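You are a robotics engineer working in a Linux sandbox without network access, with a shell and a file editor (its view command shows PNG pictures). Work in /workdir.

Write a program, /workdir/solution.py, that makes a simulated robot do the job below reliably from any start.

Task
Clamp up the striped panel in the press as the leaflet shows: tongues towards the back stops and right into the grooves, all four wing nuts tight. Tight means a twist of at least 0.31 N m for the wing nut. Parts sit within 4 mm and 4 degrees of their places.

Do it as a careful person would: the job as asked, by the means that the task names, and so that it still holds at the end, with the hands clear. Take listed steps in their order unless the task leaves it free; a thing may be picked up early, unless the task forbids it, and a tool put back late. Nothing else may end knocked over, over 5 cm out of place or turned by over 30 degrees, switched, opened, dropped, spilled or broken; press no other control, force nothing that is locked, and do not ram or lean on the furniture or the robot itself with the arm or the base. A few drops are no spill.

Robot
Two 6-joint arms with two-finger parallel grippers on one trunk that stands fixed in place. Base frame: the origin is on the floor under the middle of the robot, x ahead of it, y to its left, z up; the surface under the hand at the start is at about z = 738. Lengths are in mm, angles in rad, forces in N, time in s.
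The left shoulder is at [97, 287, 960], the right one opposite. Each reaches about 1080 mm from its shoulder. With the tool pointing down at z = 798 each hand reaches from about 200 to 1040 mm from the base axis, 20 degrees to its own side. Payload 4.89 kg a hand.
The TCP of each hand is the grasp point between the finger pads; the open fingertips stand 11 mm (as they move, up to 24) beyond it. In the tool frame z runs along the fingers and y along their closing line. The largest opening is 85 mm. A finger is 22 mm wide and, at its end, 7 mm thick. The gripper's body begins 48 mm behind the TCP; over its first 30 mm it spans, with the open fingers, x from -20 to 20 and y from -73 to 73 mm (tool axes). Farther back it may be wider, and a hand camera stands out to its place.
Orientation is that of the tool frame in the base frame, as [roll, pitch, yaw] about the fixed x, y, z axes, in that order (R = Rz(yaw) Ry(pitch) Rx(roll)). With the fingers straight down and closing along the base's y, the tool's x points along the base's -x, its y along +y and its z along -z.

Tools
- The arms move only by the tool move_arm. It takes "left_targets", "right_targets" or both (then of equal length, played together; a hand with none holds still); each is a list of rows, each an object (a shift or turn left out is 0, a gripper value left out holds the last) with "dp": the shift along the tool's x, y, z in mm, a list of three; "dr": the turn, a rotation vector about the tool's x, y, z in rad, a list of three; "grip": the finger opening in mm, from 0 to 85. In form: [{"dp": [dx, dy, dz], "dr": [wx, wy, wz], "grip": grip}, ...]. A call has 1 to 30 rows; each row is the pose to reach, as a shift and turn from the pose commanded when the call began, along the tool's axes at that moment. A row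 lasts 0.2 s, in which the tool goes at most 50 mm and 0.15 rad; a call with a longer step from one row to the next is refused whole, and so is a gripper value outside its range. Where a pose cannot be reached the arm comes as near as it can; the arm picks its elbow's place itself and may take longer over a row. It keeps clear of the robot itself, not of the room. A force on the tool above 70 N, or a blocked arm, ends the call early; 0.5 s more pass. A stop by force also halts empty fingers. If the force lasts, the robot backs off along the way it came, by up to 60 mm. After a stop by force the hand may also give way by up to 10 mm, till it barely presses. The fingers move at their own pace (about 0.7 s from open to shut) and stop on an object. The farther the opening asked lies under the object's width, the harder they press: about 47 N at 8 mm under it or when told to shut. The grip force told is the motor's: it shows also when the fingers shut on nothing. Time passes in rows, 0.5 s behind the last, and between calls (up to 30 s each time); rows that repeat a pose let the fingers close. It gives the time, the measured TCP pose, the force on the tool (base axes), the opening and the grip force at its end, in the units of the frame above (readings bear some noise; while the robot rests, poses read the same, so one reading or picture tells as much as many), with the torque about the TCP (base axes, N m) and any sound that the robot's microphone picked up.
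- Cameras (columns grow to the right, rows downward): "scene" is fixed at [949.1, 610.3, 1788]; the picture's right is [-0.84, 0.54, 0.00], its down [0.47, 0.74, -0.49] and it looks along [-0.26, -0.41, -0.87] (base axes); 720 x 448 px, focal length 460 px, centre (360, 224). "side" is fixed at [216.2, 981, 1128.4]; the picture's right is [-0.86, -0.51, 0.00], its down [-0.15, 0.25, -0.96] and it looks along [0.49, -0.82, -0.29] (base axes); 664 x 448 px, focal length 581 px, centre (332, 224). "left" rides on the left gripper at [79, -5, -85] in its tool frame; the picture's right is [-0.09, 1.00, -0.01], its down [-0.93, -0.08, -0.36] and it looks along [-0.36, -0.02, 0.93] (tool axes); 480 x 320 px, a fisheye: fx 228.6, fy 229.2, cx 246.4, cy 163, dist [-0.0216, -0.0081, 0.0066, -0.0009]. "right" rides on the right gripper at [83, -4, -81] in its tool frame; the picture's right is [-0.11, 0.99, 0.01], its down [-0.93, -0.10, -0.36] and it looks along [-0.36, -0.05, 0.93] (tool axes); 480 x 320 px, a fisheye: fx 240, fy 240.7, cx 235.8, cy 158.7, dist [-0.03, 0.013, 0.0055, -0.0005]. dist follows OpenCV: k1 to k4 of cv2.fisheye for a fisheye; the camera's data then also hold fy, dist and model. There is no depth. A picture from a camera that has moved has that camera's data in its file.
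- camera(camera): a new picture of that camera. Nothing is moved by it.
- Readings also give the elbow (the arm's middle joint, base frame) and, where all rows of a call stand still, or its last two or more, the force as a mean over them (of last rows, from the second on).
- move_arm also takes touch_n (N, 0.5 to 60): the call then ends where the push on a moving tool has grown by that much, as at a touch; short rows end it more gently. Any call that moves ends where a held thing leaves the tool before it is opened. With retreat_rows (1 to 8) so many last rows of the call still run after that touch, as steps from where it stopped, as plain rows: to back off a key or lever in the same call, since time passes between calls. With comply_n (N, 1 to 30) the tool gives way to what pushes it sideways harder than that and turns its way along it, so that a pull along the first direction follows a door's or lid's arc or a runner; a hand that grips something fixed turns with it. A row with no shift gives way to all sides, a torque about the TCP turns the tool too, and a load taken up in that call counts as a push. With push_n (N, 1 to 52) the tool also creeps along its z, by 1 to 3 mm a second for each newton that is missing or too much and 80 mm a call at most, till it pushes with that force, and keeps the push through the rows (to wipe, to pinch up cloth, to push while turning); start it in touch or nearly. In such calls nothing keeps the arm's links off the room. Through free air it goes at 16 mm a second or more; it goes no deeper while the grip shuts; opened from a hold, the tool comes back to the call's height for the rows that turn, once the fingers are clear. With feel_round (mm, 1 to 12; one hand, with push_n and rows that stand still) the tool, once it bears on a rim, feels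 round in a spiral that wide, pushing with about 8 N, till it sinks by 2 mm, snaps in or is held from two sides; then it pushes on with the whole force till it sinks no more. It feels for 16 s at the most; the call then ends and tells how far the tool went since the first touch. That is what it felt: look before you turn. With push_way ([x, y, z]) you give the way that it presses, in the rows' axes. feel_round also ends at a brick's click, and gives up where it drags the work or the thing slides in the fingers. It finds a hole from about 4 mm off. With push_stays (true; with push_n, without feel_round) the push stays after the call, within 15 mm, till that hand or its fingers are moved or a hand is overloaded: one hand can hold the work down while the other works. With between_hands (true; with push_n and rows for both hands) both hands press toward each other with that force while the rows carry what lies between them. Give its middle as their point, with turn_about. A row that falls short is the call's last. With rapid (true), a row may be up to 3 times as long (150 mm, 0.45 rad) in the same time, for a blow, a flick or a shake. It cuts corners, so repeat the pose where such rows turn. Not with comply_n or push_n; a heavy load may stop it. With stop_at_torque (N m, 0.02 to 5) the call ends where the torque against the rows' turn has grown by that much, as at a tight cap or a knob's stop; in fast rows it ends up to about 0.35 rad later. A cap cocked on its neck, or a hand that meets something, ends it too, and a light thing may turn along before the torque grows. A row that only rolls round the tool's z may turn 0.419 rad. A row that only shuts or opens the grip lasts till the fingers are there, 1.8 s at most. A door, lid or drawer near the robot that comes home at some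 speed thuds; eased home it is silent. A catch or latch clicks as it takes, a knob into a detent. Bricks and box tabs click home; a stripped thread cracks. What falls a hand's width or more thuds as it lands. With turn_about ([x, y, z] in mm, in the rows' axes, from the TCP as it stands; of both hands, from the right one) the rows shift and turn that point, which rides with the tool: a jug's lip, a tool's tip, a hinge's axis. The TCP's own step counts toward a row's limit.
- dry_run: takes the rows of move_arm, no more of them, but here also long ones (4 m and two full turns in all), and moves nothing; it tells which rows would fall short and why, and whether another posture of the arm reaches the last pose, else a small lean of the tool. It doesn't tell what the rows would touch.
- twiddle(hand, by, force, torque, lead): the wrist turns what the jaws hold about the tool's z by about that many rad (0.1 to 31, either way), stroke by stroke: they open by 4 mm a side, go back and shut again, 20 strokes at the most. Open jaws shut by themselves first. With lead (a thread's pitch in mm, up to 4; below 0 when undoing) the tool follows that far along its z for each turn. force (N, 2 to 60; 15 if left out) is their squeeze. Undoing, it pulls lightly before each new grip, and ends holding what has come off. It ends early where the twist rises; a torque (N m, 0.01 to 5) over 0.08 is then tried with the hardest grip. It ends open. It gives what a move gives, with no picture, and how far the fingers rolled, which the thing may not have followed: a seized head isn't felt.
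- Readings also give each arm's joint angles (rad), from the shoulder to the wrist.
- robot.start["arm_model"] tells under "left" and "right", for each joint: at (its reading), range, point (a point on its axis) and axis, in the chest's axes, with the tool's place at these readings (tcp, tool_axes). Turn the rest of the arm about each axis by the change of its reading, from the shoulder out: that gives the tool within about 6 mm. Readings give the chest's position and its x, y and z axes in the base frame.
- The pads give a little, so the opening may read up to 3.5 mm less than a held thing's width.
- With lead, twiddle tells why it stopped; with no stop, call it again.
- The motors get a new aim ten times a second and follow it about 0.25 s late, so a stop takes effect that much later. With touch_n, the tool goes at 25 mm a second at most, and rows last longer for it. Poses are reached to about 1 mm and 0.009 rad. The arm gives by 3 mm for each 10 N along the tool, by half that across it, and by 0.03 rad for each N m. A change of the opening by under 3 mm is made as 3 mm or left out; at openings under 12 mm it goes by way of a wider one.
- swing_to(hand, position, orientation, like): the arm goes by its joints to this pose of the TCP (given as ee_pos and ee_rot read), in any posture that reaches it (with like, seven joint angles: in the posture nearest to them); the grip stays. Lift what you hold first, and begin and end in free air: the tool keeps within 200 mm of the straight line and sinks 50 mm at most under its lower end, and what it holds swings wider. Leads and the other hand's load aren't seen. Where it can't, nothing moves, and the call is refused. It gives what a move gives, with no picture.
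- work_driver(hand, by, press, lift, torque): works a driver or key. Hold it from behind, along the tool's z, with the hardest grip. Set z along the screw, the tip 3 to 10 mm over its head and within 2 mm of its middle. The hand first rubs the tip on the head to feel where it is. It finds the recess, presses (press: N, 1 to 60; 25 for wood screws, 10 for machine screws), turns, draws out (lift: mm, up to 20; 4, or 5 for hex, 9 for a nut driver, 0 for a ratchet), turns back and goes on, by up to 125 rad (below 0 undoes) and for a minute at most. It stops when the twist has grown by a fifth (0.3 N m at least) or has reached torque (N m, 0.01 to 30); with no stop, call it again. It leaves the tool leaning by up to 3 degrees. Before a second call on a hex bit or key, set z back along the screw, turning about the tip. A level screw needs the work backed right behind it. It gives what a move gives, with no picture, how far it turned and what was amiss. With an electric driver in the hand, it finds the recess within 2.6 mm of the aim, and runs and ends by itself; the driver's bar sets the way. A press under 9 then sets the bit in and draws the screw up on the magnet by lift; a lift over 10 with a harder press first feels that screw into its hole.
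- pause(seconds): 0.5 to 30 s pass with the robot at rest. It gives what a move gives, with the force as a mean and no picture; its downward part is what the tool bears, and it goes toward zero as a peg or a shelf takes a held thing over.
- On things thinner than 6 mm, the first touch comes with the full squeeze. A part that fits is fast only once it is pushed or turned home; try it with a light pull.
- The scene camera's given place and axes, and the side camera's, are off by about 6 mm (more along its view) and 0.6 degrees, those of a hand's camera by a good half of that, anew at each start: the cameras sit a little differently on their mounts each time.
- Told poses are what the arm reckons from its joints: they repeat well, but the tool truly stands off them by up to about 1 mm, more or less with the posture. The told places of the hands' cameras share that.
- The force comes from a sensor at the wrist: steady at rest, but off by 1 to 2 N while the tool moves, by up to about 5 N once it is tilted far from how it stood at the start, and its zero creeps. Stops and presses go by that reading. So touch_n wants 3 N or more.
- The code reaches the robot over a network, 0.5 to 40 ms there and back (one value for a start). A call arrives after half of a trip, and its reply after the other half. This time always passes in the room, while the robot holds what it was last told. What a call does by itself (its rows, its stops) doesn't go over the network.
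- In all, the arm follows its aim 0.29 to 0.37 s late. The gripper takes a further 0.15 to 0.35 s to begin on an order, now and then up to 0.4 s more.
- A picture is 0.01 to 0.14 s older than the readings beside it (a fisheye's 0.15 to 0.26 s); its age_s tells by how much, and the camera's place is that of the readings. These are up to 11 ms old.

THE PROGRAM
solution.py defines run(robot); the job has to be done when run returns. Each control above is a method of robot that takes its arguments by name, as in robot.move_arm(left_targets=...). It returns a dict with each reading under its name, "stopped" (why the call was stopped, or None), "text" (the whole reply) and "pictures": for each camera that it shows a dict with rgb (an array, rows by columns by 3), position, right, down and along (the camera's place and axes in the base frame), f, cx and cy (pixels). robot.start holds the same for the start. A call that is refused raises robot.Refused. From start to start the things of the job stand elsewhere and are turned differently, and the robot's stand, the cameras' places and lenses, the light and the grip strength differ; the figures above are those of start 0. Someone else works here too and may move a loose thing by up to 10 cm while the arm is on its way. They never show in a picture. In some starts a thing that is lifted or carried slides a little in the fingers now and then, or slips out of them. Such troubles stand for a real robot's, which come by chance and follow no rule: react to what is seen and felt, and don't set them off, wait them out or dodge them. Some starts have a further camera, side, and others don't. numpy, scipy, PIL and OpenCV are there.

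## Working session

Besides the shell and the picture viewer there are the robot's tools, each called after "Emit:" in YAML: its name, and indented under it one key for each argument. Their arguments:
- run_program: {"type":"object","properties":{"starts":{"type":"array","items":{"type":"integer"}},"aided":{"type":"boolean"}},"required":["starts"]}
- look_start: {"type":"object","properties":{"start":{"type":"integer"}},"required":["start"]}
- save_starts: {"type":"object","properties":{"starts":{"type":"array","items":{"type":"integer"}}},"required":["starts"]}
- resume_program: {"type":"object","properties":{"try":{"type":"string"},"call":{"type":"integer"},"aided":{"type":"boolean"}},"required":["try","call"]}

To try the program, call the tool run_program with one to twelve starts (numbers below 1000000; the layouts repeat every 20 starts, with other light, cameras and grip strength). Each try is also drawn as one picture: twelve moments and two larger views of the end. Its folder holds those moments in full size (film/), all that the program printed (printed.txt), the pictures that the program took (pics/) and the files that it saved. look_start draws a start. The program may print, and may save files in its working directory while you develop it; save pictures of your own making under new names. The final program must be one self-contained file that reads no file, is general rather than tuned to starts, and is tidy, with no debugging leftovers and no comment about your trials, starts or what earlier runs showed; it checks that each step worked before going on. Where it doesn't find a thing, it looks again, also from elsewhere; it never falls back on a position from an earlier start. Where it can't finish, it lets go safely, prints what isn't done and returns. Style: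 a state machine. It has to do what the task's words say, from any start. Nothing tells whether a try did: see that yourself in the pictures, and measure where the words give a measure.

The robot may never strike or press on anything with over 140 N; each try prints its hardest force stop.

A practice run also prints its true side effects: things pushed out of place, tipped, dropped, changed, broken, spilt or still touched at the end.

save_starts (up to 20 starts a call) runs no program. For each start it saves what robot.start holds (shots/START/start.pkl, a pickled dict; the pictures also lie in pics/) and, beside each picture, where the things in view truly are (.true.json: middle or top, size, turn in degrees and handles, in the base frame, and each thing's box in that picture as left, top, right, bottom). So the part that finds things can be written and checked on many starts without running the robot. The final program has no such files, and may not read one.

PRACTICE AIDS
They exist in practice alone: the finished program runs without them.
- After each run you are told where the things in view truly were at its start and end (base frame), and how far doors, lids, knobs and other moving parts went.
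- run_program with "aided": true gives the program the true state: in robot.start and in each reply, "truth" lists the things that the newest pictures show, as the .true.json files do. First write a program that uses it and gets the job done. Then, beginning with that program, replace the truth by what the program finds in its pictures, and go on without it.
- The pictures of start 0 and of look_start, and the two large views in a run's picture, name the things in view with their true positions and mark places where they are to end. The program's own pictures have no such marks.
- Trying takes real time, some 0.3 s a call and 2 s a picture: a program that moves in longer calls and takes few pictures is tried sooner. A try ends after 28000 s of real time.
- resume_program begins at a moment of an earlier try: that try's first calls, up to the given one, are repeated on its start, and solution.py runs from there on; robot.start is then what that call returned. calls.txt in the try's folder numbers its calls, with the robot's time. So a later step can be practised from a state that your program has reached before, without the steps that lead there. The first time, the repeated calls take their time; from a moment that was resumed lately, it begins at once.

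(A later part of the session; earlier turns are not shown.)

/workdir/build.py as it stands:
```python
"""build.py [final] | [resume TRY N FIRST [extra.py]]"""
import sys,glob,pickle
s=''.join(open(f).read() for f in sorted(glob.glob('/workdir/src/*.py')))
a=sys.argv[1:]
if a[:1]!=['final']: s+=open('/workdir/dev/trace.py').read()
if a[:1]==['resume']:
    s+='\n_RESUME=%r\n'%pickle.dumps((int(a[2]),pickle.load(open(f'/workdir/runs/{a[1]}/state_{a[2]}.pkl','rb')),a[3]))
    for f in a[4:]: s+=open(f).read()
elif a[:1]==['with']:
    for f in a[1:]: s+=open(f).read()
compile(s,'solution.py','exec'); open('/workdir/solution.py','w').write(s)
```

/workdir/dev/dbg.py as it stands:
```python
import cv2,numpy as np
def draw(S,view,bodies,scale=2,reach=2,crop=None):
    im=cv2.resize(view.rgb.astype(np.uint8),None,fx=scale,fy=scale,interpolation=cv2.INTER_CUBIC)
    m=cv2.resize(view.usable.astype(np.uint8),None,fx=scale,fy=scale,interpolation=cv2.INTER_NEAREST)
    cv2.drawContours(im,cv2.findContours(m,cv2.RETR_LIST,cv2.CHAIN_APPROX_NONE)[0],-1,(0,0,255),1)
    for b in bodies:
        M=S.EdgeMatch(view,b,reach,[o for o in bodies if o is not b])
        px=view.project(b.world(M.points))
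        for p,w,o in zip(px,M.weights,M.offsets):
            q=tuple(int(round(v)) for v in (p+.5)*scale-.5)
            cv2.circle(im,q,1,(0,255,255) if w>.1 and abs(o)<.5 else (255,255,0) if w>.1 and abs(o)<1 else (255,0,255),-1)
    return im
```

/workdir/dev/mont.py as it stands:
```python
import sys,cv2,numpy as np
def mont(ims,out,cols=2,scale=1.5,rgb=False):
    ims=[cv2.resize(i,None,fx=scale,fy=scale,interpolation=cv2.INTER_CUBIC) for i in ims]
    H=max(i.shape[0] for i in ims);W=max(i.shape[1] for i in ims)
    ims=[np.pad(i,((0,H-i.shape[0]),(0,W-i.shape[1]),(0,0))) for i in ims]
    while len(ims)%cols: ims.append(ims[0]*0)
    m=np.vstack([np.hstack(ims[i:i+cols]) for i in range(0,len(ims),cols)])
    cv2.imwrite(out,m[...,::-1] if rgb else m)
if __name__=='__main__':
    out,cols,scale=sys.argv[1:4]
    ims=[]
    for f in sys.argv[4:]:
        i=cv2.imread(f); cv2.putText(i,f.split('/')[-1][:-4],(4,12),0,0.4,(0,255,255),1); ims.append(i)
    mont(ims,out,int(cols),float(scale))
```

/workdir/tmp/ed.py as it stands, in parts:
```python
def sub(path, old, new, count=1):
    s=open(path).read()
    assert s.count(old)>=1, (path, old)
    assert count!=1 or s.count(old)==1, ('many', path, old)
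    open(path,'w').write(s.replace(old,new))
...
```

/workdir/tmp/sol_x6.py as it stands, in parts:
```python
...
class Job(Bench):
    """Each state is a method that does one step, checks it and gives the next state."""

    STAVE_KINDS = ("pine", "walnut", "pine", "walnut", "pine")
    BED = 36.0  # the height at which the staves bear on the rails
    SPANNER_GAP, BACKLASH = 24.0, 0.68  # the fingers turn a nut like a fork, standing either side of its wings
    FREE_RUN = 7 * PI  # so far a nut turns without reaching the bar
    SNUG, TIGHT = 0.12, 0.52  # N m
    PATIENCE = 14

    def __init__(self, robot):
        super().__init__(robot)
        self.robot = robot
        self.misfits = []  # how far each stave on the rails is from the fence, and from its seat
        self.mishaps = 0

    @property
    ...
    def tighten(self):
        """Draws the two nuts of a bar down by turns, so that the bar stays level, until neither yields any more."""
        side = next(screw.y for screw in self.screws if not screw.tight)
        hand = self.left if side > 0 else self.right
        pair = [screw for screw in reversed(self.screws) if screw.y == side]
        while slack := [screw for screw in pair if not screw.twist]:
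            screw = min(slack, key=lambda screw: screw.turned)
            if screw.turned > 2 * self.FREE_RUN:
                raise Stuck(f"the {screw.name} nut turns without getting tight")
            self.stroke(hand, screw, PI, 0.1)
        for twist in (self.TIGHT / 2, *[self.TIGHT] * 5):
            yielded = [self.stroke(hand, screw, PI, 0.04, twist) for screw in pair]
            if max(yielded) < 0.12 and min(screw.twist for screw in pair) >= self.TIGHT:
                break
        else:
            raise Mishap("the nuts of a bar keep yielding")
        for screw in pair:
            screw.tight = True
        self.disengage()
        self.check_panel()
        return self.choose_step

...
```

```bash
cd /workdir
cat tmp/ed.py; cat > tmp/e5.py <<'EOF'
from ed import *
sub(J, "    SNUG, TIGHT = 0.12, 0.52  # N m\n", "    SNUG, TIGHT = 0.12, 1.2  # N m; hand-tight is well over the 0.31 asked for, and draws the bar flat\n")
sub(J, "max(yielded) < 0.12 and", "max(yielded) < 0.25 and")
EOF
cd tmp && python3 e5.py && cd .. && python3 build.py && cat src/10_vision.py
```

```text
def sub(path, old, new, count=1):
    s=open(path).read()
    assert s.count(old)>=1, (path, old)
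    assert count!=1 or s.count(old)==1, ('many', path, old)
    open(path,'w').write(s.replace(old,new))
def method(path, name, new, indent='    '):
    """replace a def (with its body) by new text"""
    import re
    s=open(path).read()
    m=re.search(r'^'+indent+r'def '+name+r'\(.*?(?=^'+indent+r'(?:def |@)|^\S|\Z)' if indent else r'^def '+name+r'\(.*?\n(?=^[^\s)]|\Z)', s, re.S|re.M)
    assert m, name
    tail=m[0][len(m[0].rstrip()):]
    open(path,'w').write(s[:m.start()]+(new.strip('\n')+tail if new.strip() else '')+s[m.end():])
V,T,H,G,J=['/workdir/src/'+f for f in ('10_vision.py','20_things.py','30_hand.py','40_grasps.py','50_job.py')]
# ---------------------------------------------------------------- geometry

def turn(vector):
    return Rotation.from_rotvec(np.asarray(vector, float)).as_matrix()


def turn_z(angle):
    return turn([0.0, 0.0, angle])


def rotvec(matrix):
    return Rotation.from_matrix(matrix).as_rotvec()


def wrap(angle, period=2 * PI):
    return (angle + period / 2) % period - period / 2


def unit(vectors):
    return vectors / (np.linalg.norm(vectors, axis=-1, keepdims=True) + 1e-12)


def ramp(values, none, full):
    return np.clip((values - none) / (full - none), 0.0, 1.0)


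def dotted(corners, spacing):
    """Points along the straight ways from corner to corner."""
    corners = np.array(corners, float)
    return np.concatenate([np.linspace(start, end, int(np.linalg.norm(end - start) / spacing) + 2)
                           for start, end in zip(corners, corners[1:])])


def grid(xs, ys, zs):
    return np.stack(np.meshgrid(xs, ys, zs, indexing="ij"), -1).astype(float)


class View:
    """One picture of a hand's fisheye camera, with a correction of the camera's told place."""

    def __init__(self, picture, mount, table_tone):
        self.rgb = picture["rgb"].astype(np.float32)
        self.table_tone = table_tone
        self.told_place = np.array(picture["position"], float)
        left, _, right = np.linalg.svd(np.array([picture[k] for k in ("right", "down", "along")], float))
        self.told_axes = left @ right
        self.focal = np.array([picture["f"], picture["fy"]])
        self.centre = np.array([picture["cx"], picture["cy"]]) - 0.5
        self.dist = np.array(picture["dist"], float)
        rows, cols = np.indices(self.rgb.shape[:2])
        self.usable = np.hypot((cols - self.centre[0]) / self.focal[0], (rows - self.centre[1]) / self.focal[1]) < 0.98
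        self.usable[:2] = self.usable[-2:] = self.usable[:, :2] = self.usable[:, -2:] = False
        self.set_mount(mount)

    def set_mount(self, mount):
        self.place = self.told_place + mount[:3] @ self.told_axes
        self.axes = turn(mount[3:6]) @ self.told_axes

    def _stretch(self, angle):
        return np.polyval(np.r_[self.dist[::-1], 1.0], angle * angle)

    def project(self, points):
        local = (np.asarray(points, float) - self.place) @ self.axes.T
        radius = np.hypot(local[..., 0], local[..., 1]) + 1e-9
        angle = np.minimum(np.arctan2(radius, local[..., 2]), 1.6)
        return local[..., :2] * (angle * self._stretch(angle) / radius)[..., None] * self.focal + self.centre

    def sees(self, pixels):
        col = np.clip(np.rint(pixels[..., 0]).astype(int), 0, self.usable.shape[1] - 1)
        row = np.clip(np.rint(pixels[..., 1]).astype(int), 0, self.usable.shape[0] - 1)
        return self.usable[row, col]

    def colours(self, pixels):
        flat = pixels.reshape(pixels.shape[0], -1, 2).astype(np.float32)
        found = cv2.remap(self.rgb, flat, None, cv2.INTER_LINEAR, borderMode=cv2.BORDER_REPLICATE)
        return found.reshape(pixels.shape[:-1] + (3,))

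    def tones(self, pixels):
        """Lightness, redness and yellowness, as logarithms and against the table's."""
        red, green, blue = np.moveaxis(np.log(self.colours(pixels) + 3.0), -1, 0)
        return np.stack([green, red - green, green - blue], -1) - self.table_tone

    def hide(self, corners):
        """Marks the picture of the convex body with these corners as unusable."""
        blend = np.linspace(0, 1, 6)[:, None, None, None]
        pixels = self.project((corners[:, None] * blend + corners[None] * (1 - blend)).reshape(-1, 3))
        mask = self.usable.astype(np.uint8)
        cv2.fillConvexPoly(mask, cv2.convexHull(np.rint(pixels).astype(np.int32)), 0)
        self.usable = mask > 0


class Plan:
    """A level patch as seen from straight above, blended from views; the steepest view counts most."""

    def __init__(self, views, area, height, pixel):
        (x0, x1), (y0, y1) = area
        self.pixel = pixel
        self.points = grid(np.arange(x0, x1, pixel), np.arange(y0, y1, pixel), [height])[:, :, 0]
        total, weights = 0.0, 1e-12
        for view in views:
            pixels = view.project(self.points)
            weight = view.sees(pixels) * unit(view.place - self.points)[..., 2] ** 12
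            total, weights = total + view.tones(pixels) * weight[..., None], weights + weight
        self.tones = (total / weights[..., None]).astype(np.float32)
        self.seen = weights > 1e-4

    def offsets(self, reach):
        """The x and y of the cells of a filter kernel."""
        cells = int(reach / self.pixel) + 1
        return np.mgrid[-cells:cells + 1, -cells:cells + 1] * self.pixel

    @staticmethod
    def contrast(values, inside, around):
        """At each cell, the mean of the values under one kernel less that under another."""
        return cv2.filter2D(values, -1, (inside / inside.sum() - around / around.sum()).astype(np.float32))

    def peaks(self, score, least):
        """The cells that score best within 20 mm round them, the best first."""
        rows, cols = np.nonzero((score > least) & (score == ndimage.maximum_filter(score, int(40 / self.pixel))))
        return sorted(zip(rows, cols), key=lambda cell: -score[cell])[:30]

    def largest_patch(self, mask):
        """The outline of the largest patch of the mask, in mm."""
        mask = cv2.morphologyEx((mask & self.seen).astype(np.uint8), cv2.MORPH_OPEN, np.ones((5, 5)))
        outlines = cv2.findContours(mask, cv2.RETR_EXTERNAL, cv2.CHAIN_APPROX_NONE)[0]
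        cols, rows = max(outlines, key=cv2.contourArea, default=np.zeros((1, 1, 2), int))[:, 0].T
        return self.points[rows, cols, :2].astype(np.float32)


class Shape:
    """Boxes, upright posts and level rings at nominal size, which give the edges that a camera can see."""

    def __init__(self, boxes=(), posts=(), rings=(), lines=None, spacing=5.0):
        self.boxes = np.array(boxes, float).reshape(-1, 2, 3)
        self.posts = list(posts)
        self.spacing = spacing
        if lines is None:
            lines = [line for box in self.boxes for line in self.box_edges(box)]
        pieces = [self._line(*line) for line in lines] + [self._ring(*ring) for ring in rings]
        self.points, self.tangents = (np.concatenate(part) for part in zip(*pieces))
        cores = [((x - .7 * r, y - .7 * r, low), (x + .7 * r, y + .7 * r, high - .5)) for x, y, r, low, high in self.posts]
        self.solids = np.concatenate([self.boxes, np.array(cores, float).reshape(-1, 2, 3)])

    @staticmethod
    def box_edges(box):
        corners = list(itertools.product(*np.transpose(box)))
        return [(corners[i], corners[i | bit]) for i in range(8) for bit in (1, 2, 4) if not i & bit]

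    def _line(self, start, end):
        start, end = np.array(start, float), np.array(end, float)
        length = np.linalg.norm(end - start)
        count = int(max(length / self.spacing, min(length / 2.5, 12))) if length > 6 else 0
        share = np.linspace(2.0, length - 2.0, count)[:, None] / max(length, 1.0)
        return start + (end - start) * share, np.tile(unit(end - start), (count, 1))

    @staticmethod
    def _ring(x, y, z, radius):
        angle = np.linspace(0, 2 * PI, 20, endpoint=False)
        out = np.c_[np.cos(angle), np.sin(angle), 0 * angle]
        return [x, y, z] + radius * out, np.cross(UP, out)

    def outline(self, eye):
        """Edge points and their directions, with the posts' flanks as seen from the eye."""
        pieces = [(self.points, self.tangents)]
        for x, y, radius, low, high in self.posts:
            towards = eye[:2] - [x, y]
            if np.linalg.norm(towards) > 2 * radius:
                for sign in (-1, 1):
                    angle = np.arctan2(towards[1], towards[0]) + sign * np.arccos(radius / np.linalg.norm(towards))
                    flank = [x + radius * np.cos(angle), y + radius * np.sin(angle)]
                    pieces.append(self._line(flank + [low], flank + [high]))
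        return (np.concatenate(part) for part in zip(*pieces))

    def blocks(self, points, eye):
        """Tells for each point whether the shape stands between it and the eye."""
        way = (eye - points)[:, None, None, :]
        reach = (self.solids + np.array([[0.05], [-0.05]]) - points[:, None, None, :]) / np.where(abs(way) < 1e-9, 1e-9, way)
        enter, leave = reach.min(2).max(2), reach.max(2).min(2)
        return ((np.maximum(enter, 0) < np.minimum(leave, 1))).any(1)


class Body:
    """A shape at a place, turned and scaled."""

    def __init__(self, shape, place, axes, scale):
        self.shape, self.place, self.axes, self.scale = shape, np.array(place, float), axes, scale

    @property
    def yaw(self):
        return float(np.arctan2(self.axes[1, 0], self.axes[0, 0]))

    @property
    def corners(self):
        return self.world([corner for box in self.shape.solids for corner in itertools.product(*box.T)])

    @property
    def middle(self):
        return self.world((self.shape.solids[:, 0].min(0) + self.shape.solids[:, 1].max(0)) / 2)

    @property
    def tilt(self):
        return float(np.arccos(np.clip(self.axes[2, 2], -1, 1)))

    def world(self, points):
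        return self.place + self.scale * np.asarray(points, float) @ self.axes.T

    def local(self, points):
        return (np.asarray(points, float) - self.place) @ self.axes / self.scale

    def blocks(self, points, eye):
        return self.shape.blocks(self.local(points), self.local(eye))

    def distance(self, points):
        """How near the points come to the body; below zero inside it."""
        low, high = self.shape.solids[:, 0], self.shape.solids[:, 1]
        outside = abs(self.local(points).reshape(-1, 1, 3) - (low + high) / 2) - (high - low) / 2
        return self.scale * float(np.min(np.linalg.norm(np.maximum(outside, 0), axis=2) + np.minimum(outside.max(2), 0)))

    def surface(self):
        """Points along the edges of the body's solids."""
        edges = [edge for box in self.shape.solids for edge in Shape.box_edges(box)]
        return self.world(np.concatenate([dotted(edge, 5.0) for edge in edges]))

    def turned(self, roll=0.0, pitch=0.0, yaw=0.0):
        return self.moved(np.array([0.0, 0.0, 0.0, roll, pitch, yaw, 0.0]))

    def shifted(self, x=0.0, y=0.0, z=0.0):
        return self.moved(np.array([x, y, z, 0.0, 0.0, 0.0, 0.0]))

    def moved(self, change):
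        """The body shifted and turned along its own axes, and scaled, by the seven numbers given."""
        return Body(self.shape, self.place + self.axes @ change[:3], self.axes @ turn(change[3:6]), self.scale + change[6])


def clearance(points, bodies):
    return min((body.distance(points) for body in bodies), default=np.inf)


# ---------------------------------------------------------------- fitting shapes to the edges in pictures

class EdgeMatch:
    """Pairs the edge points of a body that a view should show with the picture's edges near them."""

    STEP = 0.5

    def __init__(self, view, body, reach, others=()):
        self.view = view
        eye = body.local(view.place)
        points, tangents = body.shape.outline(eye)
        pixels = view.project(body.world(points))
        along = view.project(body.world(points + tangents)) - pixels
        keep = view.sees(pixels) & ~body.shape.blocks(points, eye) & (np.linalg.norm(along, axis=1) > 0.15)
        for other in others:
            keep &= ~other.blocks(body.world(points), view.place)
        points, pixels, along = points[keep], pixels[keep], along[keep]
        stride = np.linalg.norm(along, axis=1) * body.shape.spacing
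        along = unit(along)
        normals = along[:, ::-1] * [1, -1]
        room = self._room(pixels, along, normals, stride)
        keep = room > 3.0
        self.points, self.normals = points[keep], normals[keep]
        self.offsets, self.weights = np.zeros((2, int(keep.sum())))
        if keep.any():
            self._search(pixels[keep], along[keep], np.minimum(reach, np.maximum(room[keep] / 2, reach - 2.0)), reach)
        self.targets = pixels[keep] + self.normals * self.offsets[:, None]

    @staticmethod
    def _room(pixels, along, normals, stride):
        """How far each point lies from the next edge that runs beside it; edges close together blur into one."""
        apart = pixels[None] - pixels[:, None]
        across = abs(np.einsum("ijk,ik->ij", apart, normals))
        ahead = abs(np.einsum("ijk,ik->ij", apart, along))
        beside = (abs(along @ along.T) > 0.97) & (ahead < 0.6 * stride[:, None]) & (across > 0.35)
        return np.where(beside, across, 99.0).min(1, initial=99.0)

    def _search(self, pixels, along, limit, reach):
        steps = np.arange(-reach - 2, reach + 2.01, self.STEP)
        grid = (pixels[:, None, None] + self.normals[:, None, None] * steps[None, :, None, None]
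                + along[:, None, None] * np.linspace(-1.5, 1.5, 4)[None, None, :, None])
        profile = np.sqrt(self.view.colours(grid).mean(2) + 10.0)
        slope = np.linalg.norm(ndimage.gaussian_filter1d(profile, 1.4, axis=1, order=1), axis=2) / self.STEP
        before, here, after = slope[:, :-2], slope[:, 1:-1], slope[:, 2:]
        steps = steps[1:-1]
        peak = (here > before) & (here >= after) & (abs(steps) <= limit[:, None]) & self.view.sees(grid[:, 1:-1, 1])
        merit = np.where(peak, here * np.exp(-0.5 * (steps / (0.8 * reach)) ** 2), 0.0)
        pick = np.arange(len(pixels)), merit.argmax(1)
        curve = np.minimum(before[pick] - 2 * here[pick] + after[pick], -1e-9)
        self.offsets = steps[pick[1]] + self.STEP * np.clip(0.5 * (before[pick] - after[pick]) / curve, -1, 1)
        self.weights = np.where(merit[pick] > 0, np.clip((here[pick] - 0.12) / 0.3, 0.0, 1.0), 0.0)

    def errors(self, body):
        return ((self.view.project(body.world(self.points)) - self.targets) * self.normals).sum(1)


def refine(errors, weights, start, spread, softness):
    """A few robust Gauss-Newton steps; spread tells how far each number may stray from zero (0: held)."""
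    values, free = start.copy(), np.flatnonzero(spread)
    for _ in range(3):
        base = errors(values)
        slopes = np.stack([(errors(values + 1e-4 * spread[i] * np.eye(len(values))[i]) - base) * 1e4 for i in free], 1)
        trust = weights / (1 + (base / softness) ** 2) ** 2
        normal = slopes.T @ (slopes * trust[:, None]) + np.eye(len(free))
        values[free] -= spread[free] * np.linalg.solve(normal, slopes.T @ (base * trust) + values[free] / spread[free])
    return values


def fit(body, views, spread, reaches=(8, 5, 3, 2), others=(), mount=None):
    """Fits a body to the views; gives it with the share of its edges that the pictures bear out.

    With a mount, that correction of the camera's place is fitted too, and changed in place.
    """
    values = np.r_[np.zeros(7), np.zeros(6) if mount is None else mount]
    spread = np.r_[spread, np.zeros(6) if mount is None else MOUNT_SPREAD]

    def errors(trial):
        if mount is not None:
            mount[:] = trial[7:]
            for view in views:
                view.set_mount(mount)
        moved = body.moved(trial)
        return np.concatenate([match.errors(moved) for match in matches])

    support = 0.0
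    for reach in reaches:
        matches = [EdgeMatch(view, body.moved(values), reach, others) for view in views]
        weights = np.concatenate([match.weights for match in matches] + [[]])
        if np.count_nonzero(weights) < 10:
            return body, 0.0
        values = refine(errors, weights, values, spread, reach / 2)
        support = float(np.mean((weights > 0.1) & (abs(errors(values)) < 1.0)))
    return body.moved(values), support
```

Emit:
run_program:
  starts: [90,93,95,97,99,80,81,82]

```text
start 90: the program ran to its end; ended at 2197 s after 1046 calls; force stops 0; side effects: none; picture: runs/030_start90/film.png
truly, at the start (base frame, mm): grooved pine stave middle [846.0, 383.0, 751.0], turned 164.0 degrees; walnut stave middle [699.0, 187.0, 751.0], turned -15.0 degrees; middle pine stave middle [785.0, 245.0, 751.0], turned -9.0 degrees; walnut stave middle [887.0, 492.0, 751.0], turned -22.0 degrees; tongued pine stave middle [802.0, 327.0, 751.0], turned -20.0 degrees; red clamp bar middle [632.0, -161.0, 752.0], turned -8.0 degrees; red clamp bar middle [683.0, -252.0, 752.0], turned -1.0 degrees; wing nut middle [658.0, -341.0, 752.0], turned -113.0 degrees; wing nut middle [735.0, -364.0, 752.0], turned -130.0 degrees; wing nut middle [548.0, -496.0, 752.0], turned -144.0 degrees; wing nut middle [772.0, -472.0, 752.0], turned 28.0 degrees
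truly, at the end (base frame, mm): grooved pine stave middle [806.0, -43.0, 788.0], turned -99.0 degrees; walnut stave middle [776.0, -38.0, 788.0], turned -99.0 degrees; middle pine stave middle [744.0, -34.0, 788.0], turned -99.0 degrees; walnut stave middle [711.0, -29.0, 788.0], turned -99.0 degrees; tongued pine stave middle [679.0, -24.0, 788.0], turned -99.0 degrees; red clamp bar middle [748.0, 49.0, 809.0], turned -8.0 degrees; red clamp bar middle [723.0, -114.0, 809.0], turned -8.0 degrees; wing nut middle [863.0, 32.0, 832.0], turned 91.0 degrees; wing nut middle [633.0, 66.0, 832.0], turned -28.0 degrees; wing nut middle [839.0, -131.0, 832.0], turned 135.0 degrees; wing nut middle [609.0, -97.0, 832.0], turned 138.0 degrees
[290] Trouble: the staves do not go home.
[1046] The panel is clamped up.

start 93: the program ran to its end; ended at 1916 s after 972 calls; force stops 0; side effects: none; picture: runs/030_start93/film.png
truly, at the start (base frame, mm): grooved pine stave middle [656.0, 511.0, 743.0], turned 168.0 degrees; walnut stave middle [704.0, 319.0, 743.0], turned -167.0 degrees; middle pine stave middle [712.0, 251.0, 743.0], turned 7.0 degrees; walnut stave middle [717.0, 175.0, 743.0], turned 10.0 degrees; tongued pine stave middle [703.0, 386.0, 743.0], turned -170.0 degrees; red clamp bar middle [695.0, -162.0, 744.0], turned 6.0 degrees; red clamp bar middle [662.0, -294.0, 744.0], turned -151.0 degrees; wing nut middle [829.0, -379.0, 744.0], turned 19.0 degrees; wing nut middle [860.0, -259.0, 744.0], turned -106.0 degrees; wing nut middle [763.0, -438.0, 744.0], turned 17.0 degrees; wing nut middle [790.0, -498.0, 744.0], turned -177.0 degrees
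truly, at the end (base frame, mm): grooved pine stave middle [811.0, 5.0, 779.0], turned -81.0 degrees; walnut stave middle [782.0, 1.0, 779.0], turned -81.0 degrees; middle pine stave middle [750.0, -4.0, 779.0], turned -81.0 degrees; walnut stave middle [717.0, -9.0, 779.0], turned -81.0 degrees; tongued pine stave middle [685.0, -14.0, 779.0], turned -81.0 degrees; red clamp bar middle [729.0, 74.0, 800.0], turned 9.0 degrees; red clamp bar middle [754.0, -87.0, 800.0], turned -171.0 degrees; wing nut middle [616.0, 57.0, 823.0], turned 45.0 degrees; wing nut middle [843.0, 93.0, 823.0], turned -47.0 degrees; wing nut middle [868.0, -68.0, 823.0], turned 158.0 degrees; wing nut middle [641.0, -104.0, 823.0], turned -81.0 degrees
[158] Trouble: the staves do not go home.
[319] Trouble: the staves do not go home.
[972] The panel is clamped up.

start 95: the program ran to its end; ended at 1897 s after 962 calls; force stops 0; side effects: none; picture: runs/030_start95/film.png
truly, at the start (base frame, mm): grooved pine stave middle [810.0, 441.0, 748.0], turned 169.0 degrees; walnut stave middle [668.0, 203.0, 748.0], turned -177.0 degrees; middle pine stave middle [745.0, 266.0, 748.0], turned 0.0 degrees; walnut stave middle [844.0, 326.0, 748.0], turned 0.0 degrees; tongued pine stave middle [732.0, 546.0, 748.0], turned -22.0 degrees; red clamp bar middle [637.0, -164.0, 749.0], turned 5.0 degrees; red clamp bar middle [643.0, -232.0, 749.0], turned 2.0 degrees; wing nut middle [553.0, -319.0, 750.0], turned 25.0 degrees; wing nut middle [745.0, -303.0, 750.0], turned -62.0 degrees; wing nut middle [702.0, -367.0, 750.0], turned -87.0 degrees; wing nut middle [859.0, -339.0, 750.0], turned -9.0 degrees
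truly, at the end (base frame, mm): grooved pine stave middle [785.0, -5.0, 787.0], turned -94.0 degrees; walnut stave middle [754.0, -2.0, 787.0], turned -94.0 degrees; middle pine stave middle [720.0, 0.0, 787.0], turned -94.0 degrees; walnut stave middle [686.0, 3.0, 787.0], turned -94.0 degrees; tongued pine stave middle [652.0, 6.0, 787.0], turned -94.0 degrees; red clamp bar middle [705.0, -84.0, 809.0], turned -4.0 degrees; red clamp bar middle [719.0, 86.0, 809.0], turned -4.0 degrees; wing nut middle [839.0, 77.0, 833.0], turned 120.0 degrees; wing nut middle [826.0, -94.0, 833.0], turned -36.0 degrees; wing nut middle [598.0, 95.0, 833.0], turned 164.0 degrees; wing nut middle [585.0, -75.0, 833.0], turned -6.0 degrees
[443] Trouble: the nut is not where it was seen.
[962] Not done: only 4 of 5 staves are home.

start 97: the program ran to its end; ended at 1977 s after 1007 calls; force stops 0; side effects: none; picture: runs/030_start97/film.png
truly, at the start (base frame, mm): grooved pine stave middle [666.0, 467.0, 752.0], turned -179.0 degrees; walnut stave middle [539.0, -267.0, 752.0], turned -67.0 degrees; middle pine stave middle [744.0, -116.0, 752.0], turned -167.0 degrees; walnut stave middle [694.0, 410.0, 752.0], turned 2.0 degrees; tongued pine stave middle [604.0, 597.0, 752.0], turned 172.0 degrees; red clamp bar middle [664.0, 333.0, 753.0], turned -1.0 degrees; red clamp bar middle [739.0, 268.0, 753.0], turned -172.0 degrees; wing nut middle [733.0, -228.0, 753.0], turned -90.0 degrees; wing nut middle [844.0, -180.0, 753.0], turned -9.0 degrees; wing nut middle [650.0, -215.0, 753.0], turned -97.0 degrees; wing nut middle [882.0, -286.0, 753.0], turned -71.0 degrees
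truly, at the end (base frame, mm): grooved pine stave middle [774.0, 82.0, 790.0], turned -81.0 degrees; walnut stave middle [743.0, 78.0, 790.0], turned -81.0 degrees; middle pine stave middle [710.0, 73.0, 790.0], turned -81.0 degrees; walnut stave middle [676.0, 67.0, 790.0], turned -81.0 degrees; tongued pine stave middle [643.0, 62.0, 790.0], turned -81.0 degrees; red clamp bar middle [689.0, 155.0, 812.0], turned 9.0 degrees; red clamp bar middle [715.0, -13.0, 812.0], turned -171.0 degrees; wing nut middle [571.0, 136.0, 835.0], turned 85.0 degrees; wing nut middle [833.0, 5.0, 835.0], turned 159.0 degrees; wing nut middle [807.0, 173.0, 835.0], turned 144.0 degrees; wing nut middle [597.0, -31.0, 835.0], turned 83.0 degrees
[227] Trouble: the staves do not go home.
[548] Trouble: the nut is not where it was seen.
[1007] Not done: only 4 of 5 staves are home.

start 99: the program ran to its end; ended at 1735 s after 865 calls; force stops 0; side effects: none; picture: runs/030_start99/film.png
truly, at the start (base frame, mm): grooved pine stave middle [604.0, 234.0, 747.0], turned -168.0 degrees; walnut stave middle [691.0, -127.0, 747.0], turned 12.0 degrees; middle pine stave middle [619.0, 563.0, 747.0], turned 8.0 degrees; walnut stave middle [644.0, 321.0, 747.0], turned -174.0 degrees; tongued pine stave middle [711.0, 390.0, 747.0], turned 0.0 degrees; red clamp bar middle [721.0, 489.0, 748.0], turned 173.0 degrees; red clamp bar middle [703.0, -237.0, 748.0], turned -7.0 degrees; wing nut middle [606.0, -268.0, 748.0], turned -165.0 degrees; wing nut middle [694.0, -280.0, 748.0], turned -25.0 degrees; wing nut middle [676.0, -358.0, 748.0], turned 24.0 degrees; wing nut middle [767.0, -432.0, 748.0], turned 60.0 degrees
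truly, at the end (base frame, mm): grooved pine stave middle [769.0, 52.0, 783.0], turned -82.0 degrees; walnut stave middle [739.0, 48.0, 783.0], turned -82.0 degrees; middle pine stave middle [707.0, 43.0, 783.0], turned -82.0 degrees; walnut stave middle [675.0, 39.0, 783.0], turned -82.0 degrees; tongued pine stave middle [643.0, 35.0, 783.0], turned -82.0 degrees; red clamp bar middle [688.0, 123.0, 804.0], turned -171.0 degrees; red clamp bar middle [711.0, -38.0, 804.0], turned 9.0 degrees; wing nut middle [801.0, 139.0, 827.0], turned 146.0 degrees; wing nut middle [574.0, 106.0, 827.0], turned 149.0 degrees; wing nut middle [825.0, -21.0, 827.0], turned -21.0 degrees; wing nut middle [598.0, -55.0, 827.0], turned 8.0 degrees
[865] The panel is clamped up.

start 80: the program ran to its end; ended at 1525 s after 775 calls; force stops 0; side effects: none; picture: runs/030_start80/film.png
truly, at the start (base frame, mm): grooved pine stave middle [692.0, 204.0, 748.0], turned 175.0 degrees; walnut stave middle [534.0, -286.0, 748.0], turned -4.0 degrees; middle pine stave middle [783.0, 538.0, 748.0], turned -24.0 degrees; walnut stave middle [732.0, 463.0, 748.0], turned 164.0 degrees; tongued pine stave middle [634.0, 355.0, 748.0], turned -11.0 degrees; red clamp bar middle [644.0, -177.0, 749.0], turned -7.0 degrees; red clamp bar middle [670.0, 272.0, 749.0], turned 179.0 degrees; wing nut middle [728.0, -245.0, 749.0], turned 10.0 degrees; wing nut middle [859.0, -242.0, 749.0], turned -13.0 degrees; wing nut middle [567.0, -435.0, 749.0], turned 44.0 degrees; wing nut middle [793.0, -541.0, 749.0], turned 90.0 degrees
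truly, at the end (base frame, mm): grooved pine stave middle [762.0, 5.0, 785.0], turned -89.0 degrees; walnut stave middle [732.0, 4.0, 785.0], turned -89.0 degrees; middle pine stave middle [699.0, 4.0, 785.0], turned -89.0 degrees; walnut stave middle [666.0, 3.0, 785.0], turned -89.0 degrees; tongued pine stave middle [634.0, 3.0, 785.0], turned -89.0 degrees; red clamp bar middle [692.0, -78.0, 806.0], turned -180.0 degrees; red clamp bar middle [690.0, 85.0, 806.0], turned -179.0 degrees; wing nut middle [806.0, 87.0, 829.0], turned -167.0 degrees; wing nut middle [808.0, -77.0, 829.0], turned 164.0 degrees; wing nut middle [575.0, 84.0, 829.0], turned 64.0 degrees; wing nut middle [577.0, -80.0, 829.0], turned 159.0 degrees
[775] The panel is clamped up.

start 81: the program ran to its end; ended at 1850 s after 934 calls; force stops 0; side effects: none; picture: runs/030_start81/film.png
truly, at the start (base frame, mm): grooved pine stave middle [848.0, 297.0, 755.0], turned 165.0 degrees; walnut stave middle [757.0, -154.0, 755.0], turned -3.0 degrees; middle pine stave middle [779.0, 409.0, 755.0], turned -25.0 degrees; walnut stave middle [631.0, -296.0, 755.0], turned 177.0 degrees; tongued pine stave middle [850.0, 150.0, 755.0], turned -19.0 degrees; red clamp bar middle [806.0, 237.0, 756.0], turned -4.0 degrees; red clamp bar middle [826.0, 518.0, 756.0], turned -11.0 degrees; wing nut middle [655.0, -374.0, 756.0], turned 142.0 degrees; wing nut middle [862.0, -358.0, 756.0], turned 40.0 degrees; wing nut middle [561.0, -388.0, 756.0], turned 103.0 degrees; wing nut middle [700.0, -450.0, 756.0], turned 137.0 degrees
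truly, at the end (base frame, mm): grooved pine stave middle [856.0, -23.0, 790.0], turned -101.0 degrees; walnut stave middle [828.0, -17.0, 790.0], turned -101.0 degrees; middle pine stave middle [797.0, -12.0, 790.0], turned -101.0 degrees; walnut stave middle [766.0, -6.0, 790.0], turned -101.0 degrees; tongued pine stave middle [736.0, 0.0, 790.0], turned -101.0 degrees; red clamp bar middle [803.0, 66.0, 810.0], turned -10.0 degrees; red clamp bar middle [775.0, -87.0, 810.0], turned -11.0 degrees; wing nut middle [912.0, 46.0, 832.0], turned 149.0 degrees; wing nut middle [884.0, -107.0, 832.0], turned 147.0 degrees; wing nut middle [696.0, 86.0, 832.0], turned 129.0 degrees; wing nut middle [667.0, -67.0, 832.0], turned 180.0 degrees
[934] The panel is clamped up.

start 82: the program ran to its end; ended at 1864 s after 982 calls; force stops 0; side effects: none; picture: runs/030_start82/film.png
truly, at the start (base frame, mm): grooved pine stave middle [812.0, -209.0, 752.0], turned 9.0 degrees; walnut stave middle [711.0, 487.0, 752.0], turned 164.0 degrees; middle pine stave middle [733.0, 344.0, 752.0], turned -2.0 degrees; walnut stave middle [776.0, 596.0, 752.0], turned 5.0 degrees; tongued pine stave middle [773.0, -90.0, 752.0], turned 179.0 degrees; red clamp bar middle [746.0, 289.0, 753.0], turned -2.0 degrees; red clamp bar middle [635.0, 405.0, 753.0], turned 1.0 degrees; wing nut middle [679.0, -300.0, 754.0], turned -66.0 degrees; wing nut middle [757.0, -268.0, 754.0], turned -23.0 degrees; wing nut middle [627.0, -234.0, 754.0], turned -18.0 degrees; wing nut middle [796.0, -358.0, 754.0], turned -176.0 degrees
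truly, at the end (base frame, mm): grooved pine stave middle [793.0, 71.0, 791.0], turned -92.0 degrees; walnut stave middle [761.0, 73.0, 791.0], turned -92.0 degrees; middle pine stave middle [727.0, 74.0, 791.0], turned -92.0 degrees; walnut stave middle [693.0, 75.0, 791.0], turned -92.0 degrees; tongued pine stave middle [658.0, 76.0, 791.0], turned -92.0 degrees; red clamp bar middle [722.0, 159.0, 813.0], turned -2.0 degrees; red clamp bar middle [716.0, -13.0, 814.0], turned -2.0 degrees; wing nut middle [601.0, 164.0, 837.0], turned -150.0 degrees; wing nut middle [837.0, -16.0, 839.0], turned -10.0 degrees; wing nut middle [843.0, 155.0, 838.0], turned -68.0 degrees; wing nut middle [595.0, -8.0, 839.0], turned -1.0 degrees
[730] Trouble: a bar is off its studs.
[771] Trouble: a bar is missing.
[813] Trouble: a bar is missing.
[855] Trouble: a bar is missing.
[897] Trouble: a bar is missing.
[939] Trouble: a bar is missing.
[981] Trouble: a bar is missing.
[982] Not done: only 1 of 2 bars are laid, only 2 of 4 nuts are tight.
```

```bash
cd /workdir; sed -n 60,120p dev/trace.py | cut -c1-260; cat dev/ds.py; for s in 90 93 95 97 82; do echo == $s; grep " check_panel" runs/030_start$s/trace.txt | cut -c1-150; done
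```

```text
        return memo[id(o)]
    return o
for _n in 'find_bearings sort_staves sort_nuts lay_stave push_home lay_bar start_nut run_down tighten recover withdraw check_work'.split():
    if hasattr(Job, _n): _wrap(Job, _n, before=_snap(_n))
_wrap(Bench, 'calibrate', lambda s, r, h: (h.name, h.press.place, round(np.degrees(h.press.yaw), 2), round(h.press.scale * 260, 1), h.mount * [1, 1, 1, 1e3, 1e3, 1e3]))
_wrap(Bench, 'survey', lambda s, r, *a: '; '.join(p.kind + ' ' + _b(p.body) for p in s.loose))
_wrap(Bench, 'inspect_stave', lambda s, r, p: (p.kind, p.tongued, p.inspected, p.groove, _b(p.body)))
_wrap(Bench, 'best_grasp', lambda s, r, p, c: '%s %s %s room %.1f' % (p.kind, r[0] and r[0].name, r[1] and '%s %s play %.1f' % (r[1].offset, r[1].axes[:, 2], r[1].opening - r[1].width), r[2]))
_wrap(Bench, 'sight_load', lambda s, r, h, *a: '%s %s %s slid %s mrad %s' % (h.part.kind, r, h.load.place, h.load.place - _G['lp'], (1e3 * rotvec(h.load.axes @ _G['la'].T)).round()), lambda s, h, *a: _G.update(la=h.load.axes, lp=h.load.place))
_wrap(Bench, 'lower', lambda s, r, *a, **k: round(r, 2))
_wrap(Job, 'stroke', lambda s, r, h, sc, *a, **k: '%s adv %.2f half turns %.2f twist %.2f' % (sc.name, r, sc.turned / PI, sc.twist))
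_wrap(Job, 'check_panel', lambda s, r, *a: np.round(s.misfits, 1).tolist())
Job.PATIENCE = 6
def _wf(name, fmt):
    f = globals()[name]
    def g(*a, **k):
        r = f(*a, **k)
        if sys._getframe(1).f_code.co_name not in ('find_sticks', 'find_nuts'): _log('  ', name, fmt(r, *a))
        return r
    globals()[name] = g
_wf('best_fit', lambda r, g, *a: '%s sup %.2f moved %s' % (_b(r[0]), r[1], g[0].local(r[0].place)))
_wf('identify_nut', lambda r, *a: '%s tilt %.0f share %.2f' % (_b(r[0]), np.degrees(r[0].tilt), r[1]))
_wf('tongue_sign', lambda r, *a: (a[2], round(r, 2)))
_wf('groove_sign', lambda r, *a: (a[2], round(r, 2)))
_look = Hand.look
def _look2(h):
    v = _look(h); _G['views'].append(dict(n=_G['n'], hand=h.name, place=h.place, axes=h.axes, gap=h.gap, view={**vars(v), 'rgb': v.rgb.astype(np.uint8), 'usable': np.packbits(v.usable)})); return v
Hand.look = _look2
def run(robot):
    rb = _Robot(robot); job = Job(rb)
    try:
        if '_RESUME' in globals():
            _G['n'], state, first = pickle.loads(_RESUME); old = _unpack(state, {})
            for new, h in zip(job.hands, old.hands): vars(h).update({k: v for k, v in vars(new).items() if k not in vars(h)})
            vars(job).update(vars(old))
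            for o in (job, *job.hands): o.robot = rb
            def once():
                del job.find_bearings
                return globals()[first](job) if first in globals() else getattr(job, first)
            job.find_bearings = once
        _G['job'] = job
        job.run()
    except Exception:
        _log(traceback.format_exc()); builtins.print(traceback.format_exc()[-600:])
    finally:
        pickle.dump(_G['views'], open('views.pkl', 'wb'))
import os; os.environ['OMP_NUM_THREADS']='1'; os.environ['OPENBLAS_NUM_THREADS']='1'
import pickle,sys,numpy as np,types,glob,time,cv2
sys.path.insert(0,'/workdir/dev')
from mont import mont
from dbg import draw
S=types.ModuleType('S'); sys.modules['S']=S
exec(compile(''.join(open(f).read() for f in sorted(glob.glob('/workdir/src/*.py'))),'all','exec'),S.__dict__)
np.set_printoptions(precision=2,suppress=True,linewidth=200)
SETS={int(f.split('start')[1].split('/')[0]):f for f in sorted(glob.glob('/workdir/runs/01[45]_start*/P.pkl'))}
def load(s): return pickle.load(open(SETS[s],'rb'))
def view(p,mount,tone=np.zeros(3)):
    v=S.View(p,mount,tone)
    for c in S.finger_hulls(p['gap'],1.5 if mount.any() else 6.0): v.hide(p['tcp']+c@p['tR'].T)
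    return v
AB={'grooved pine stave':'G','walnut stave':'W','middle pine stave':'M','tongued pine stave':'T','red clamp bar':'B','wing nut':'n'}
def truths(P):
    out=[]
    for t in P['T']:
        if not any(np.linalg.norm(np.subtract(t['centre'],u['centre']))<6 for u in out): out.append(t)
    return out

C=pickle.load(open('/workdir/tmp/cal.pkl','rb'))
def setup(s):
    P=load(s); tone={}
    for h,sd in (('left',1),('right',-1)):
        pl=S.Plan([view(P[h+'s%d'%i],C[s,h][3]) for i in range(4)],((400,900),sorted((sd*150,sd*600))),740,8.)
        tone[h]=np.median(pl.tones[pl.seen],0)
    pl,yaw,sc,m,tz=C[s,'left']
    return P,S.Body(S.PRESS,pl,S.turn_z(yaw),sc),lambda k:view(P[k],C[s,P[k]['hand']][3],tone[P[k]['hand']])

def run_views(run):
    """call number -> record with .v = View"""
    out={}
    for r in pickle.load(open(f'/workdir/runs/{run}/views.pkl','rb')):
        v=object.__new__(S.View); vars(v).update(r['view']); v.rgb=v.rgb.astype(np.float32)
        v.usable=np.unpackbits(v.usable)[:v.rgb.shape[0]*v.rgb.shape[1]].reshape(v.rgb.shape[:2])>0
        out[r['n']]=types.SimpleNamespace(v=v,**{k:r[k] for k in r if k!='view'})
    return out
def _unpack(o,memo):
    if isinstance(o,list): return [_unpack(x,memo) for x in o]
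    if isinstance(o,dict) and '@shape' in o: return getattr(S,o['@shape'])
    if isinstance(o,dict) and '@cls' in o:
        if id(o) not in memo:
            memo[id(o)]=x=object.__new__(getattr(S,o['@cls'])); vars(x).update({k:_unpack(v,memo) for k,v in o.items() if k!='@cls'})
        return memo[id(o)]
    return o
def run_state(run,n):
    ns=sorted(int(f.split('_')[-1][:-4]) for f in glob.glob(f'/workdir/runs/{run}/state_*.pkl'))
    n=max(k for k in ns if k<=n)
    return _unpack(pickle.load(open(f'/workdir/runs/{run}/state_{n}.pkl','rb')),{})
== 90
 109  226.8 check_panel [[0.4, 0.1]]
 138  278.3 check_panel [[0.4, 0.5], [3.7, 0.8]]
 149  306.6 check_panel [[0.3, 0.4], [2.7, 1.8]]
 159  330.9 check_panel [[0.4, 0.6], [0.1, 1.8]]
 189  387.1 check_panel [[0.3, 0.3], [4.1, 0.1], [0.1, 0.1]]
 200  415.9 check_panel [[0.3, 0.6], [-0.2, 0.4], [0.1, 0.3]]
 230  470.8 check_panel [[0.4, 0.3], [2.7, 0.1], [0.2, 0.2], [0.6, 0.3]]
 241  499.7 check_panel [[0.3, 0.6], [-0.2, 0.5], [0.1, 0.3], [0.5, 0.2]]
 269  552.0 check_panel [[0.2, 0.3], [-0.1, 0.1], [0.0, 0.2], [0.2, 0.4], [7.6, 0.4]]
 280  582.0 check_panel [[0.2, 0.9], [3.7, 0.7], [0.1, 0.5], [0.3, 0.4], [-0.2, 0.4]]
 290  607.4 check_panel [[0.2, 0.9], [3.5, 0.7], [0.1, 0.5], [0.0, 0.5], [-0.2, 0.4]]
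 292  610.0 check_panel [[0.4, 1.0], [-0.2, 0.8], [0.2, 0.6], [0.5, 0.5], [-0.1, 0.4]]
 332  688.0 check_panel [[0.6, 0.4], [0.0, 0.2], [0.4, 0.2], [0.7, 0.3], [0.1, 0.3]]
 369  768.5 check_panel [[0.5, 0.1], [2.6, 0.3], [0.4, 0.5], [0.6, 0.6], [0.0, 0.7]]
 666 1341.7 check_panel [[0.4, 0.7], [-0.1, 0.5], [0.3, 0.4], [0.5, 0.4], [-0.1, 0.4]]
 859 1780.2 check_panel [[0.3, 0.2], [2.9, 0.0], [0.2, 0.3], [0.7, 0.4], [-0.1, 0.6]]
1045 2192.2 check_panel [[0.1, 0.5], [2.1, 0.4], [-0.0, 0.2], [0.2, 0.2], [-0.3, 0.3]]
== 93
 109  225.5 check_panel [[0.5, 0.4]]
 137  268.9 check_panel [[0.8, 0.7], [2.1, 1.1]]
 148  297.3 check_panel [[0.6, 0.7], [2.0, 1.4]]
 158  320.6 check_panel [[0.7, 0.6], [2.2, 1.3]]
 160  322.5 check_panel [[0.8, 0.6], [2.4, 1.2]]
 188  387.9 check_panel [[0.4, 0.7], [1.8, 1.3]]
 217  437.7 check_panel [[0.7, 0.6], [-0.6, 0.5], [0.2, 0.3]]
 262  529.1 check_panel [[0.6, 0.6], [1.8, 0.4], [0.3, 0.2], [0.7, 0.4]]
 289  575.7 check_panel [[0.9, 0.5], [2.1, 0.4], [0.7, 0.2], [2.1, 0.2], [10.1, 0.1]]
 309  621.2 check_panel [[0.4, 0.6], [2.0, 0.4], [0.1, 0.2], [2.5, 0.0], [0.1, 0.1]]
 319  645.6 check_panel [[0.6, 0.6], [1.9, 0.4], [0.2, 0.1], [3.0, 0.2], [0.2, 0.3]]
 321  648.1 check_panel [[0.6, 0.6], [2.0, 0.4], [0.2, 0.1], [2.9, 0.1], [0.3, 0.3]]
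 349  712.0 check_panel [[0.7, 0.7], [1.9, 0.5], [0.3, 0.3], [2.8, 0.2], [0.3, 0.1]]
 359  736.4 check_panel [[0.6, 0.6], [1.6, 0.5], [0.2, 0.3], [3.2, 0.0], [0.2, 0.1]]
 369  760.9 check_panel [[0.6, 0.9], [1.5, 0.8], [0.1, 0.5], [-0.0, 0.3], [0.1, 0.2]]
 390  794.6 check_panel [[0.6, 0.6], [1.8, 0.4], [0.2, 0.1], [0.4, 0.1], [0.3, 0.1]]
 429  870.8 check_panel [[0.5, 0.6], [-0.2, 0.5], [0.1, 0.2], [0.0, 0.1], [0.1, 0.0]]
 744 1457.2 check_panel [[0.6, 0.5], [2.7, 0.4], [0.2, 0.2], [0.3, 0.0], [0.2, 0.1]]
 870 1700.8 check_panel [[0.4, 0.4], [0.1, 0.2], [0.2, 0.1], [0.2, 0.3], [0.1, 0.4]]
 971 1910.7 check_panel [[0.4, 0.6], [2.9, 0.5], [0.1, 0.2], [-0.1, 0.1], [0.0, 0.0]]
== 95
 132  274.9 check_panel [[0.3, 0.5]]
 160  318.4 check_panel [[0.6, 0.8], [0.2, 1.5]]
 186  364.0 check_panel [[0.7, 0.7], [3.1, 0.6], [0.6, 0.5]]
 197  392.0 check_panel [[0.2, 0.4], [1.8, 0.4], [-0.2, 0.4]]
 227  446.6 check_panel [[0.6, 0.7], [2.8, 0.6], [0.5, 0.3], [3.0, 0.3]]
 242  482.3 check_panel [[-0.2, 0.4], [1.3, 0.4], [-0.4, 0.1], [1.7, 0.1]]
 270  532.3 check_panel [[0.4, 0.5], [2.3, 0.4], [0.4, 0.1], [0.2, 0.1], [7.3, 0.1]]
 285  569.4 check_panel [[0.3, 0.4], [2.1, 0.4], [0.0, 0.2], [0.4, 0.1], [-0.0, 0.2]]
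 295  593.7 check_panel [[0.3, 0.5], [1.6, 0.5], [0.2, 0.2], [0.2, 0.1], [-0.0, 0.1]]
 325  641.2 check_panel [[0.5, 0.5], [2.3, 0.5], [0.5, 0.2], [0.0, 0.3], [0.1, 0.4]]
 346  675.5 check_panel [[0.5, 0.5], [2.7, 0.3], [0.4, 0.1], [2.5, 0.1], [0.1, 0.2]]
 447  874.6 check_panel [[0.1, 0.7], [2.1, 0.3], [0.2, 0.2], [12.0, 0.3], [-0.1, 0.4]]
 480  945.4 check_panel [[0.3, 0.4], [11.2, 0.5], [0.4, 0.2], [12.0, 0.0], [0.1, 0.1]]
 496  979.6 check_panel [[0.4, 0.4], [2.3, 0.6], [0.2, 0.3], [0.6, 0.1], [0.1, 0.2]]
 710 1387.9 check_panel [[0.4, 0.3], [2.5, 0.2], [0.4, 0.1], [0.5, 0.1], [0.2, 0.1]]
 835 1643.2 check_panel [[0.6, 0.4], [3.0, 0.4], [0.5, 0.1], [2.3, 0.1], [0.3, 0.1]]
 961 1892.5 check_panel [[0.4, 0.4], [2.2, 0.3], [0.3, 0.1], [12.0, 0.1], [0.1, 0.1]]
== 97
 104  214.8 check_panel [[0.0, 0.1]]
 134  268.6 check_panel [[0.1, 0.6], [-0.1, 0.6]]
 162  313.0 check_panel [[2.4, 0.5], [-0.2, 0.3], [-0.3, 0.1]]
 172  336.7 check_panel [[-0.7, 0.6], [-0.0, 0.5], [-0.1, 0.3]]
 202  390.4 check_panel [[-0.6, 0.1], [7.8, 0.1], [-0.3, 0.4], [7.1, 0.7]]
 217  428.9 check_panel [[2.1, 0.6], [-0.6, 0.5], [-0.2, 0.2], [-0.5, 0.1]]
 227  453.0 check_panel [[1.9, 0.5], [-0.7, 0.3], [-0.3, 0.1], [2.3, 0.2]]
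 229  455.3 check_panel [[2.0, 0.5], [-0.7, 0.3], [-0.3, 0.1], [-0.6, 0.2]]
 277  560.6 check_panel [[-0.4, 0.4], [7.5, 0.1], [-0.0, 0.3], [7.5, 0.6], [9.0, 0.7]]
 297  608.3 check_panel [[-0.2, 0.4], [-0.5, 0.3], [-0.1, 0.0], [-0.3, 0.2], [-0.5, 0.4]]
 319  646.7 check_panel [[16.9, 0.1], [11.9, 0.1], [12.0, 0.4], [12.0, 0.5], [12.0, 0.6]]
 351  712.3 check_panel [[-0.5, 0.8], [-0.4, 0.6], [-0.5, 0.4], [-0.2, 0.3], [-0.4, 0.2]]
 388  785.0 check_panel [[-0.5, 0.5], [-0.8, 0.3], [-0.7, 0.2], [-0.4, 0.2], [-0.7, 0.3]]
 552 1085.7 check_panel [[-0.4, 0.4], [2.2, 0.3], [17.0, 0.1], [-0.1, 0.4], [-0.3, 0.5]]
 585 1157.3 check_panel [[-0.6, 0.3], [2.0, 0.3], [-0.6, 0.1], [2.8, 0.3], [-0.5, 0.4]]
 724 1399.4 check_panel [[-0.5, 0.4], [1.6, 0.2], [-0.7, 0.1], [-0.5, 0.3], [-0.7, 0.4]]
 868 1695.2 check_panel [[-0.8, 0.3], [12.0, 0.1], [12.0, 0.3], [12.0, 0.6], [12.0, 0.8]]
1006 1971.6 check_panel [[-0.7, 0.7], [2.2, 0.5], [17.0, 0.4], [-0.4, 0.1], [-0.2, 0.3]]
== 82
 109  226.0 check_panel [[-1.3, 0.6]]
 140  286.4 check_panel [[-0.7, 0.5], [-0.4, 0.9]]
 169  335.1 check_panel [[-0.5, 0.8], [-0.2, 0.7], [-0.2, 0.5]]
 197  383.2 check_panel [[-0.4, 0.6], [-0.2, 0.4], [-0.2, 0.2], [-0.2, 0.1]]
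 242  469.5 check_panel [[0.0, 0.7], [-0.2, 0.4], [0.1, 0.2], [-0.6, 0.2], [6.5, 0.1]]
 253  498.5 check_panel [[-0.2, 0.6], [-0.6, 0.4], [-0.4, 0.2], [-1.2, 0.0], [-0.3, 0.1]]
 275  536.5 check_panel [[0.1, 0.7], [-0.0, 0.5], [0.2, 0.4], [2.9, 0.2], [-0.1, 0.1]]
 294  569.6 check_panel [[0.2, 0.6], [0.1, 0.4], [0.2, 0.2], [-0.1, 0.2], [-0.1, 0.1]]
 579 1085.1 check_panel [[-0.1, 0.6], [2.8, 0.4], [0.6, 0.2], [2.3, 0.1], [0.4, 0.0]]
 732 1373.2 check_panel [[0.1, 0.6], [-0.0, 0.3], [0.2, 0.1], [2.9, 0.1], [-0.0, 0.2]]
 773 1455.0 check_panel [[0.0, 0.6], [2.8, 0.4], [0.7, 0.2], [2.5, 0.1], [0.5, 0.1]]
 815 1537.6 check_panel [[-0.2, 0.6], [11.9, 0.4], [0.5, 0.1], [12.1, 0.0], [-0.2, 0.2]]
 857 1620.6 check_panel [[0.1, 0.6], [12.3, 0.4], [0.7, 0.1], [2.5, 0.0], [13.3, 0.1]]
 899 1703.1 check_panel [[-0.2, 0.7], [2.8, 0.4], [0.7, 0.2], [2.4, 0.1], [0.1, 0.1]]
 941 1784.5 check_panel [[-0.0, 0.6], [2.8, 0.4], [0.7, 0.2], [2.5, 0.1], [0.4, 0.1]]
```

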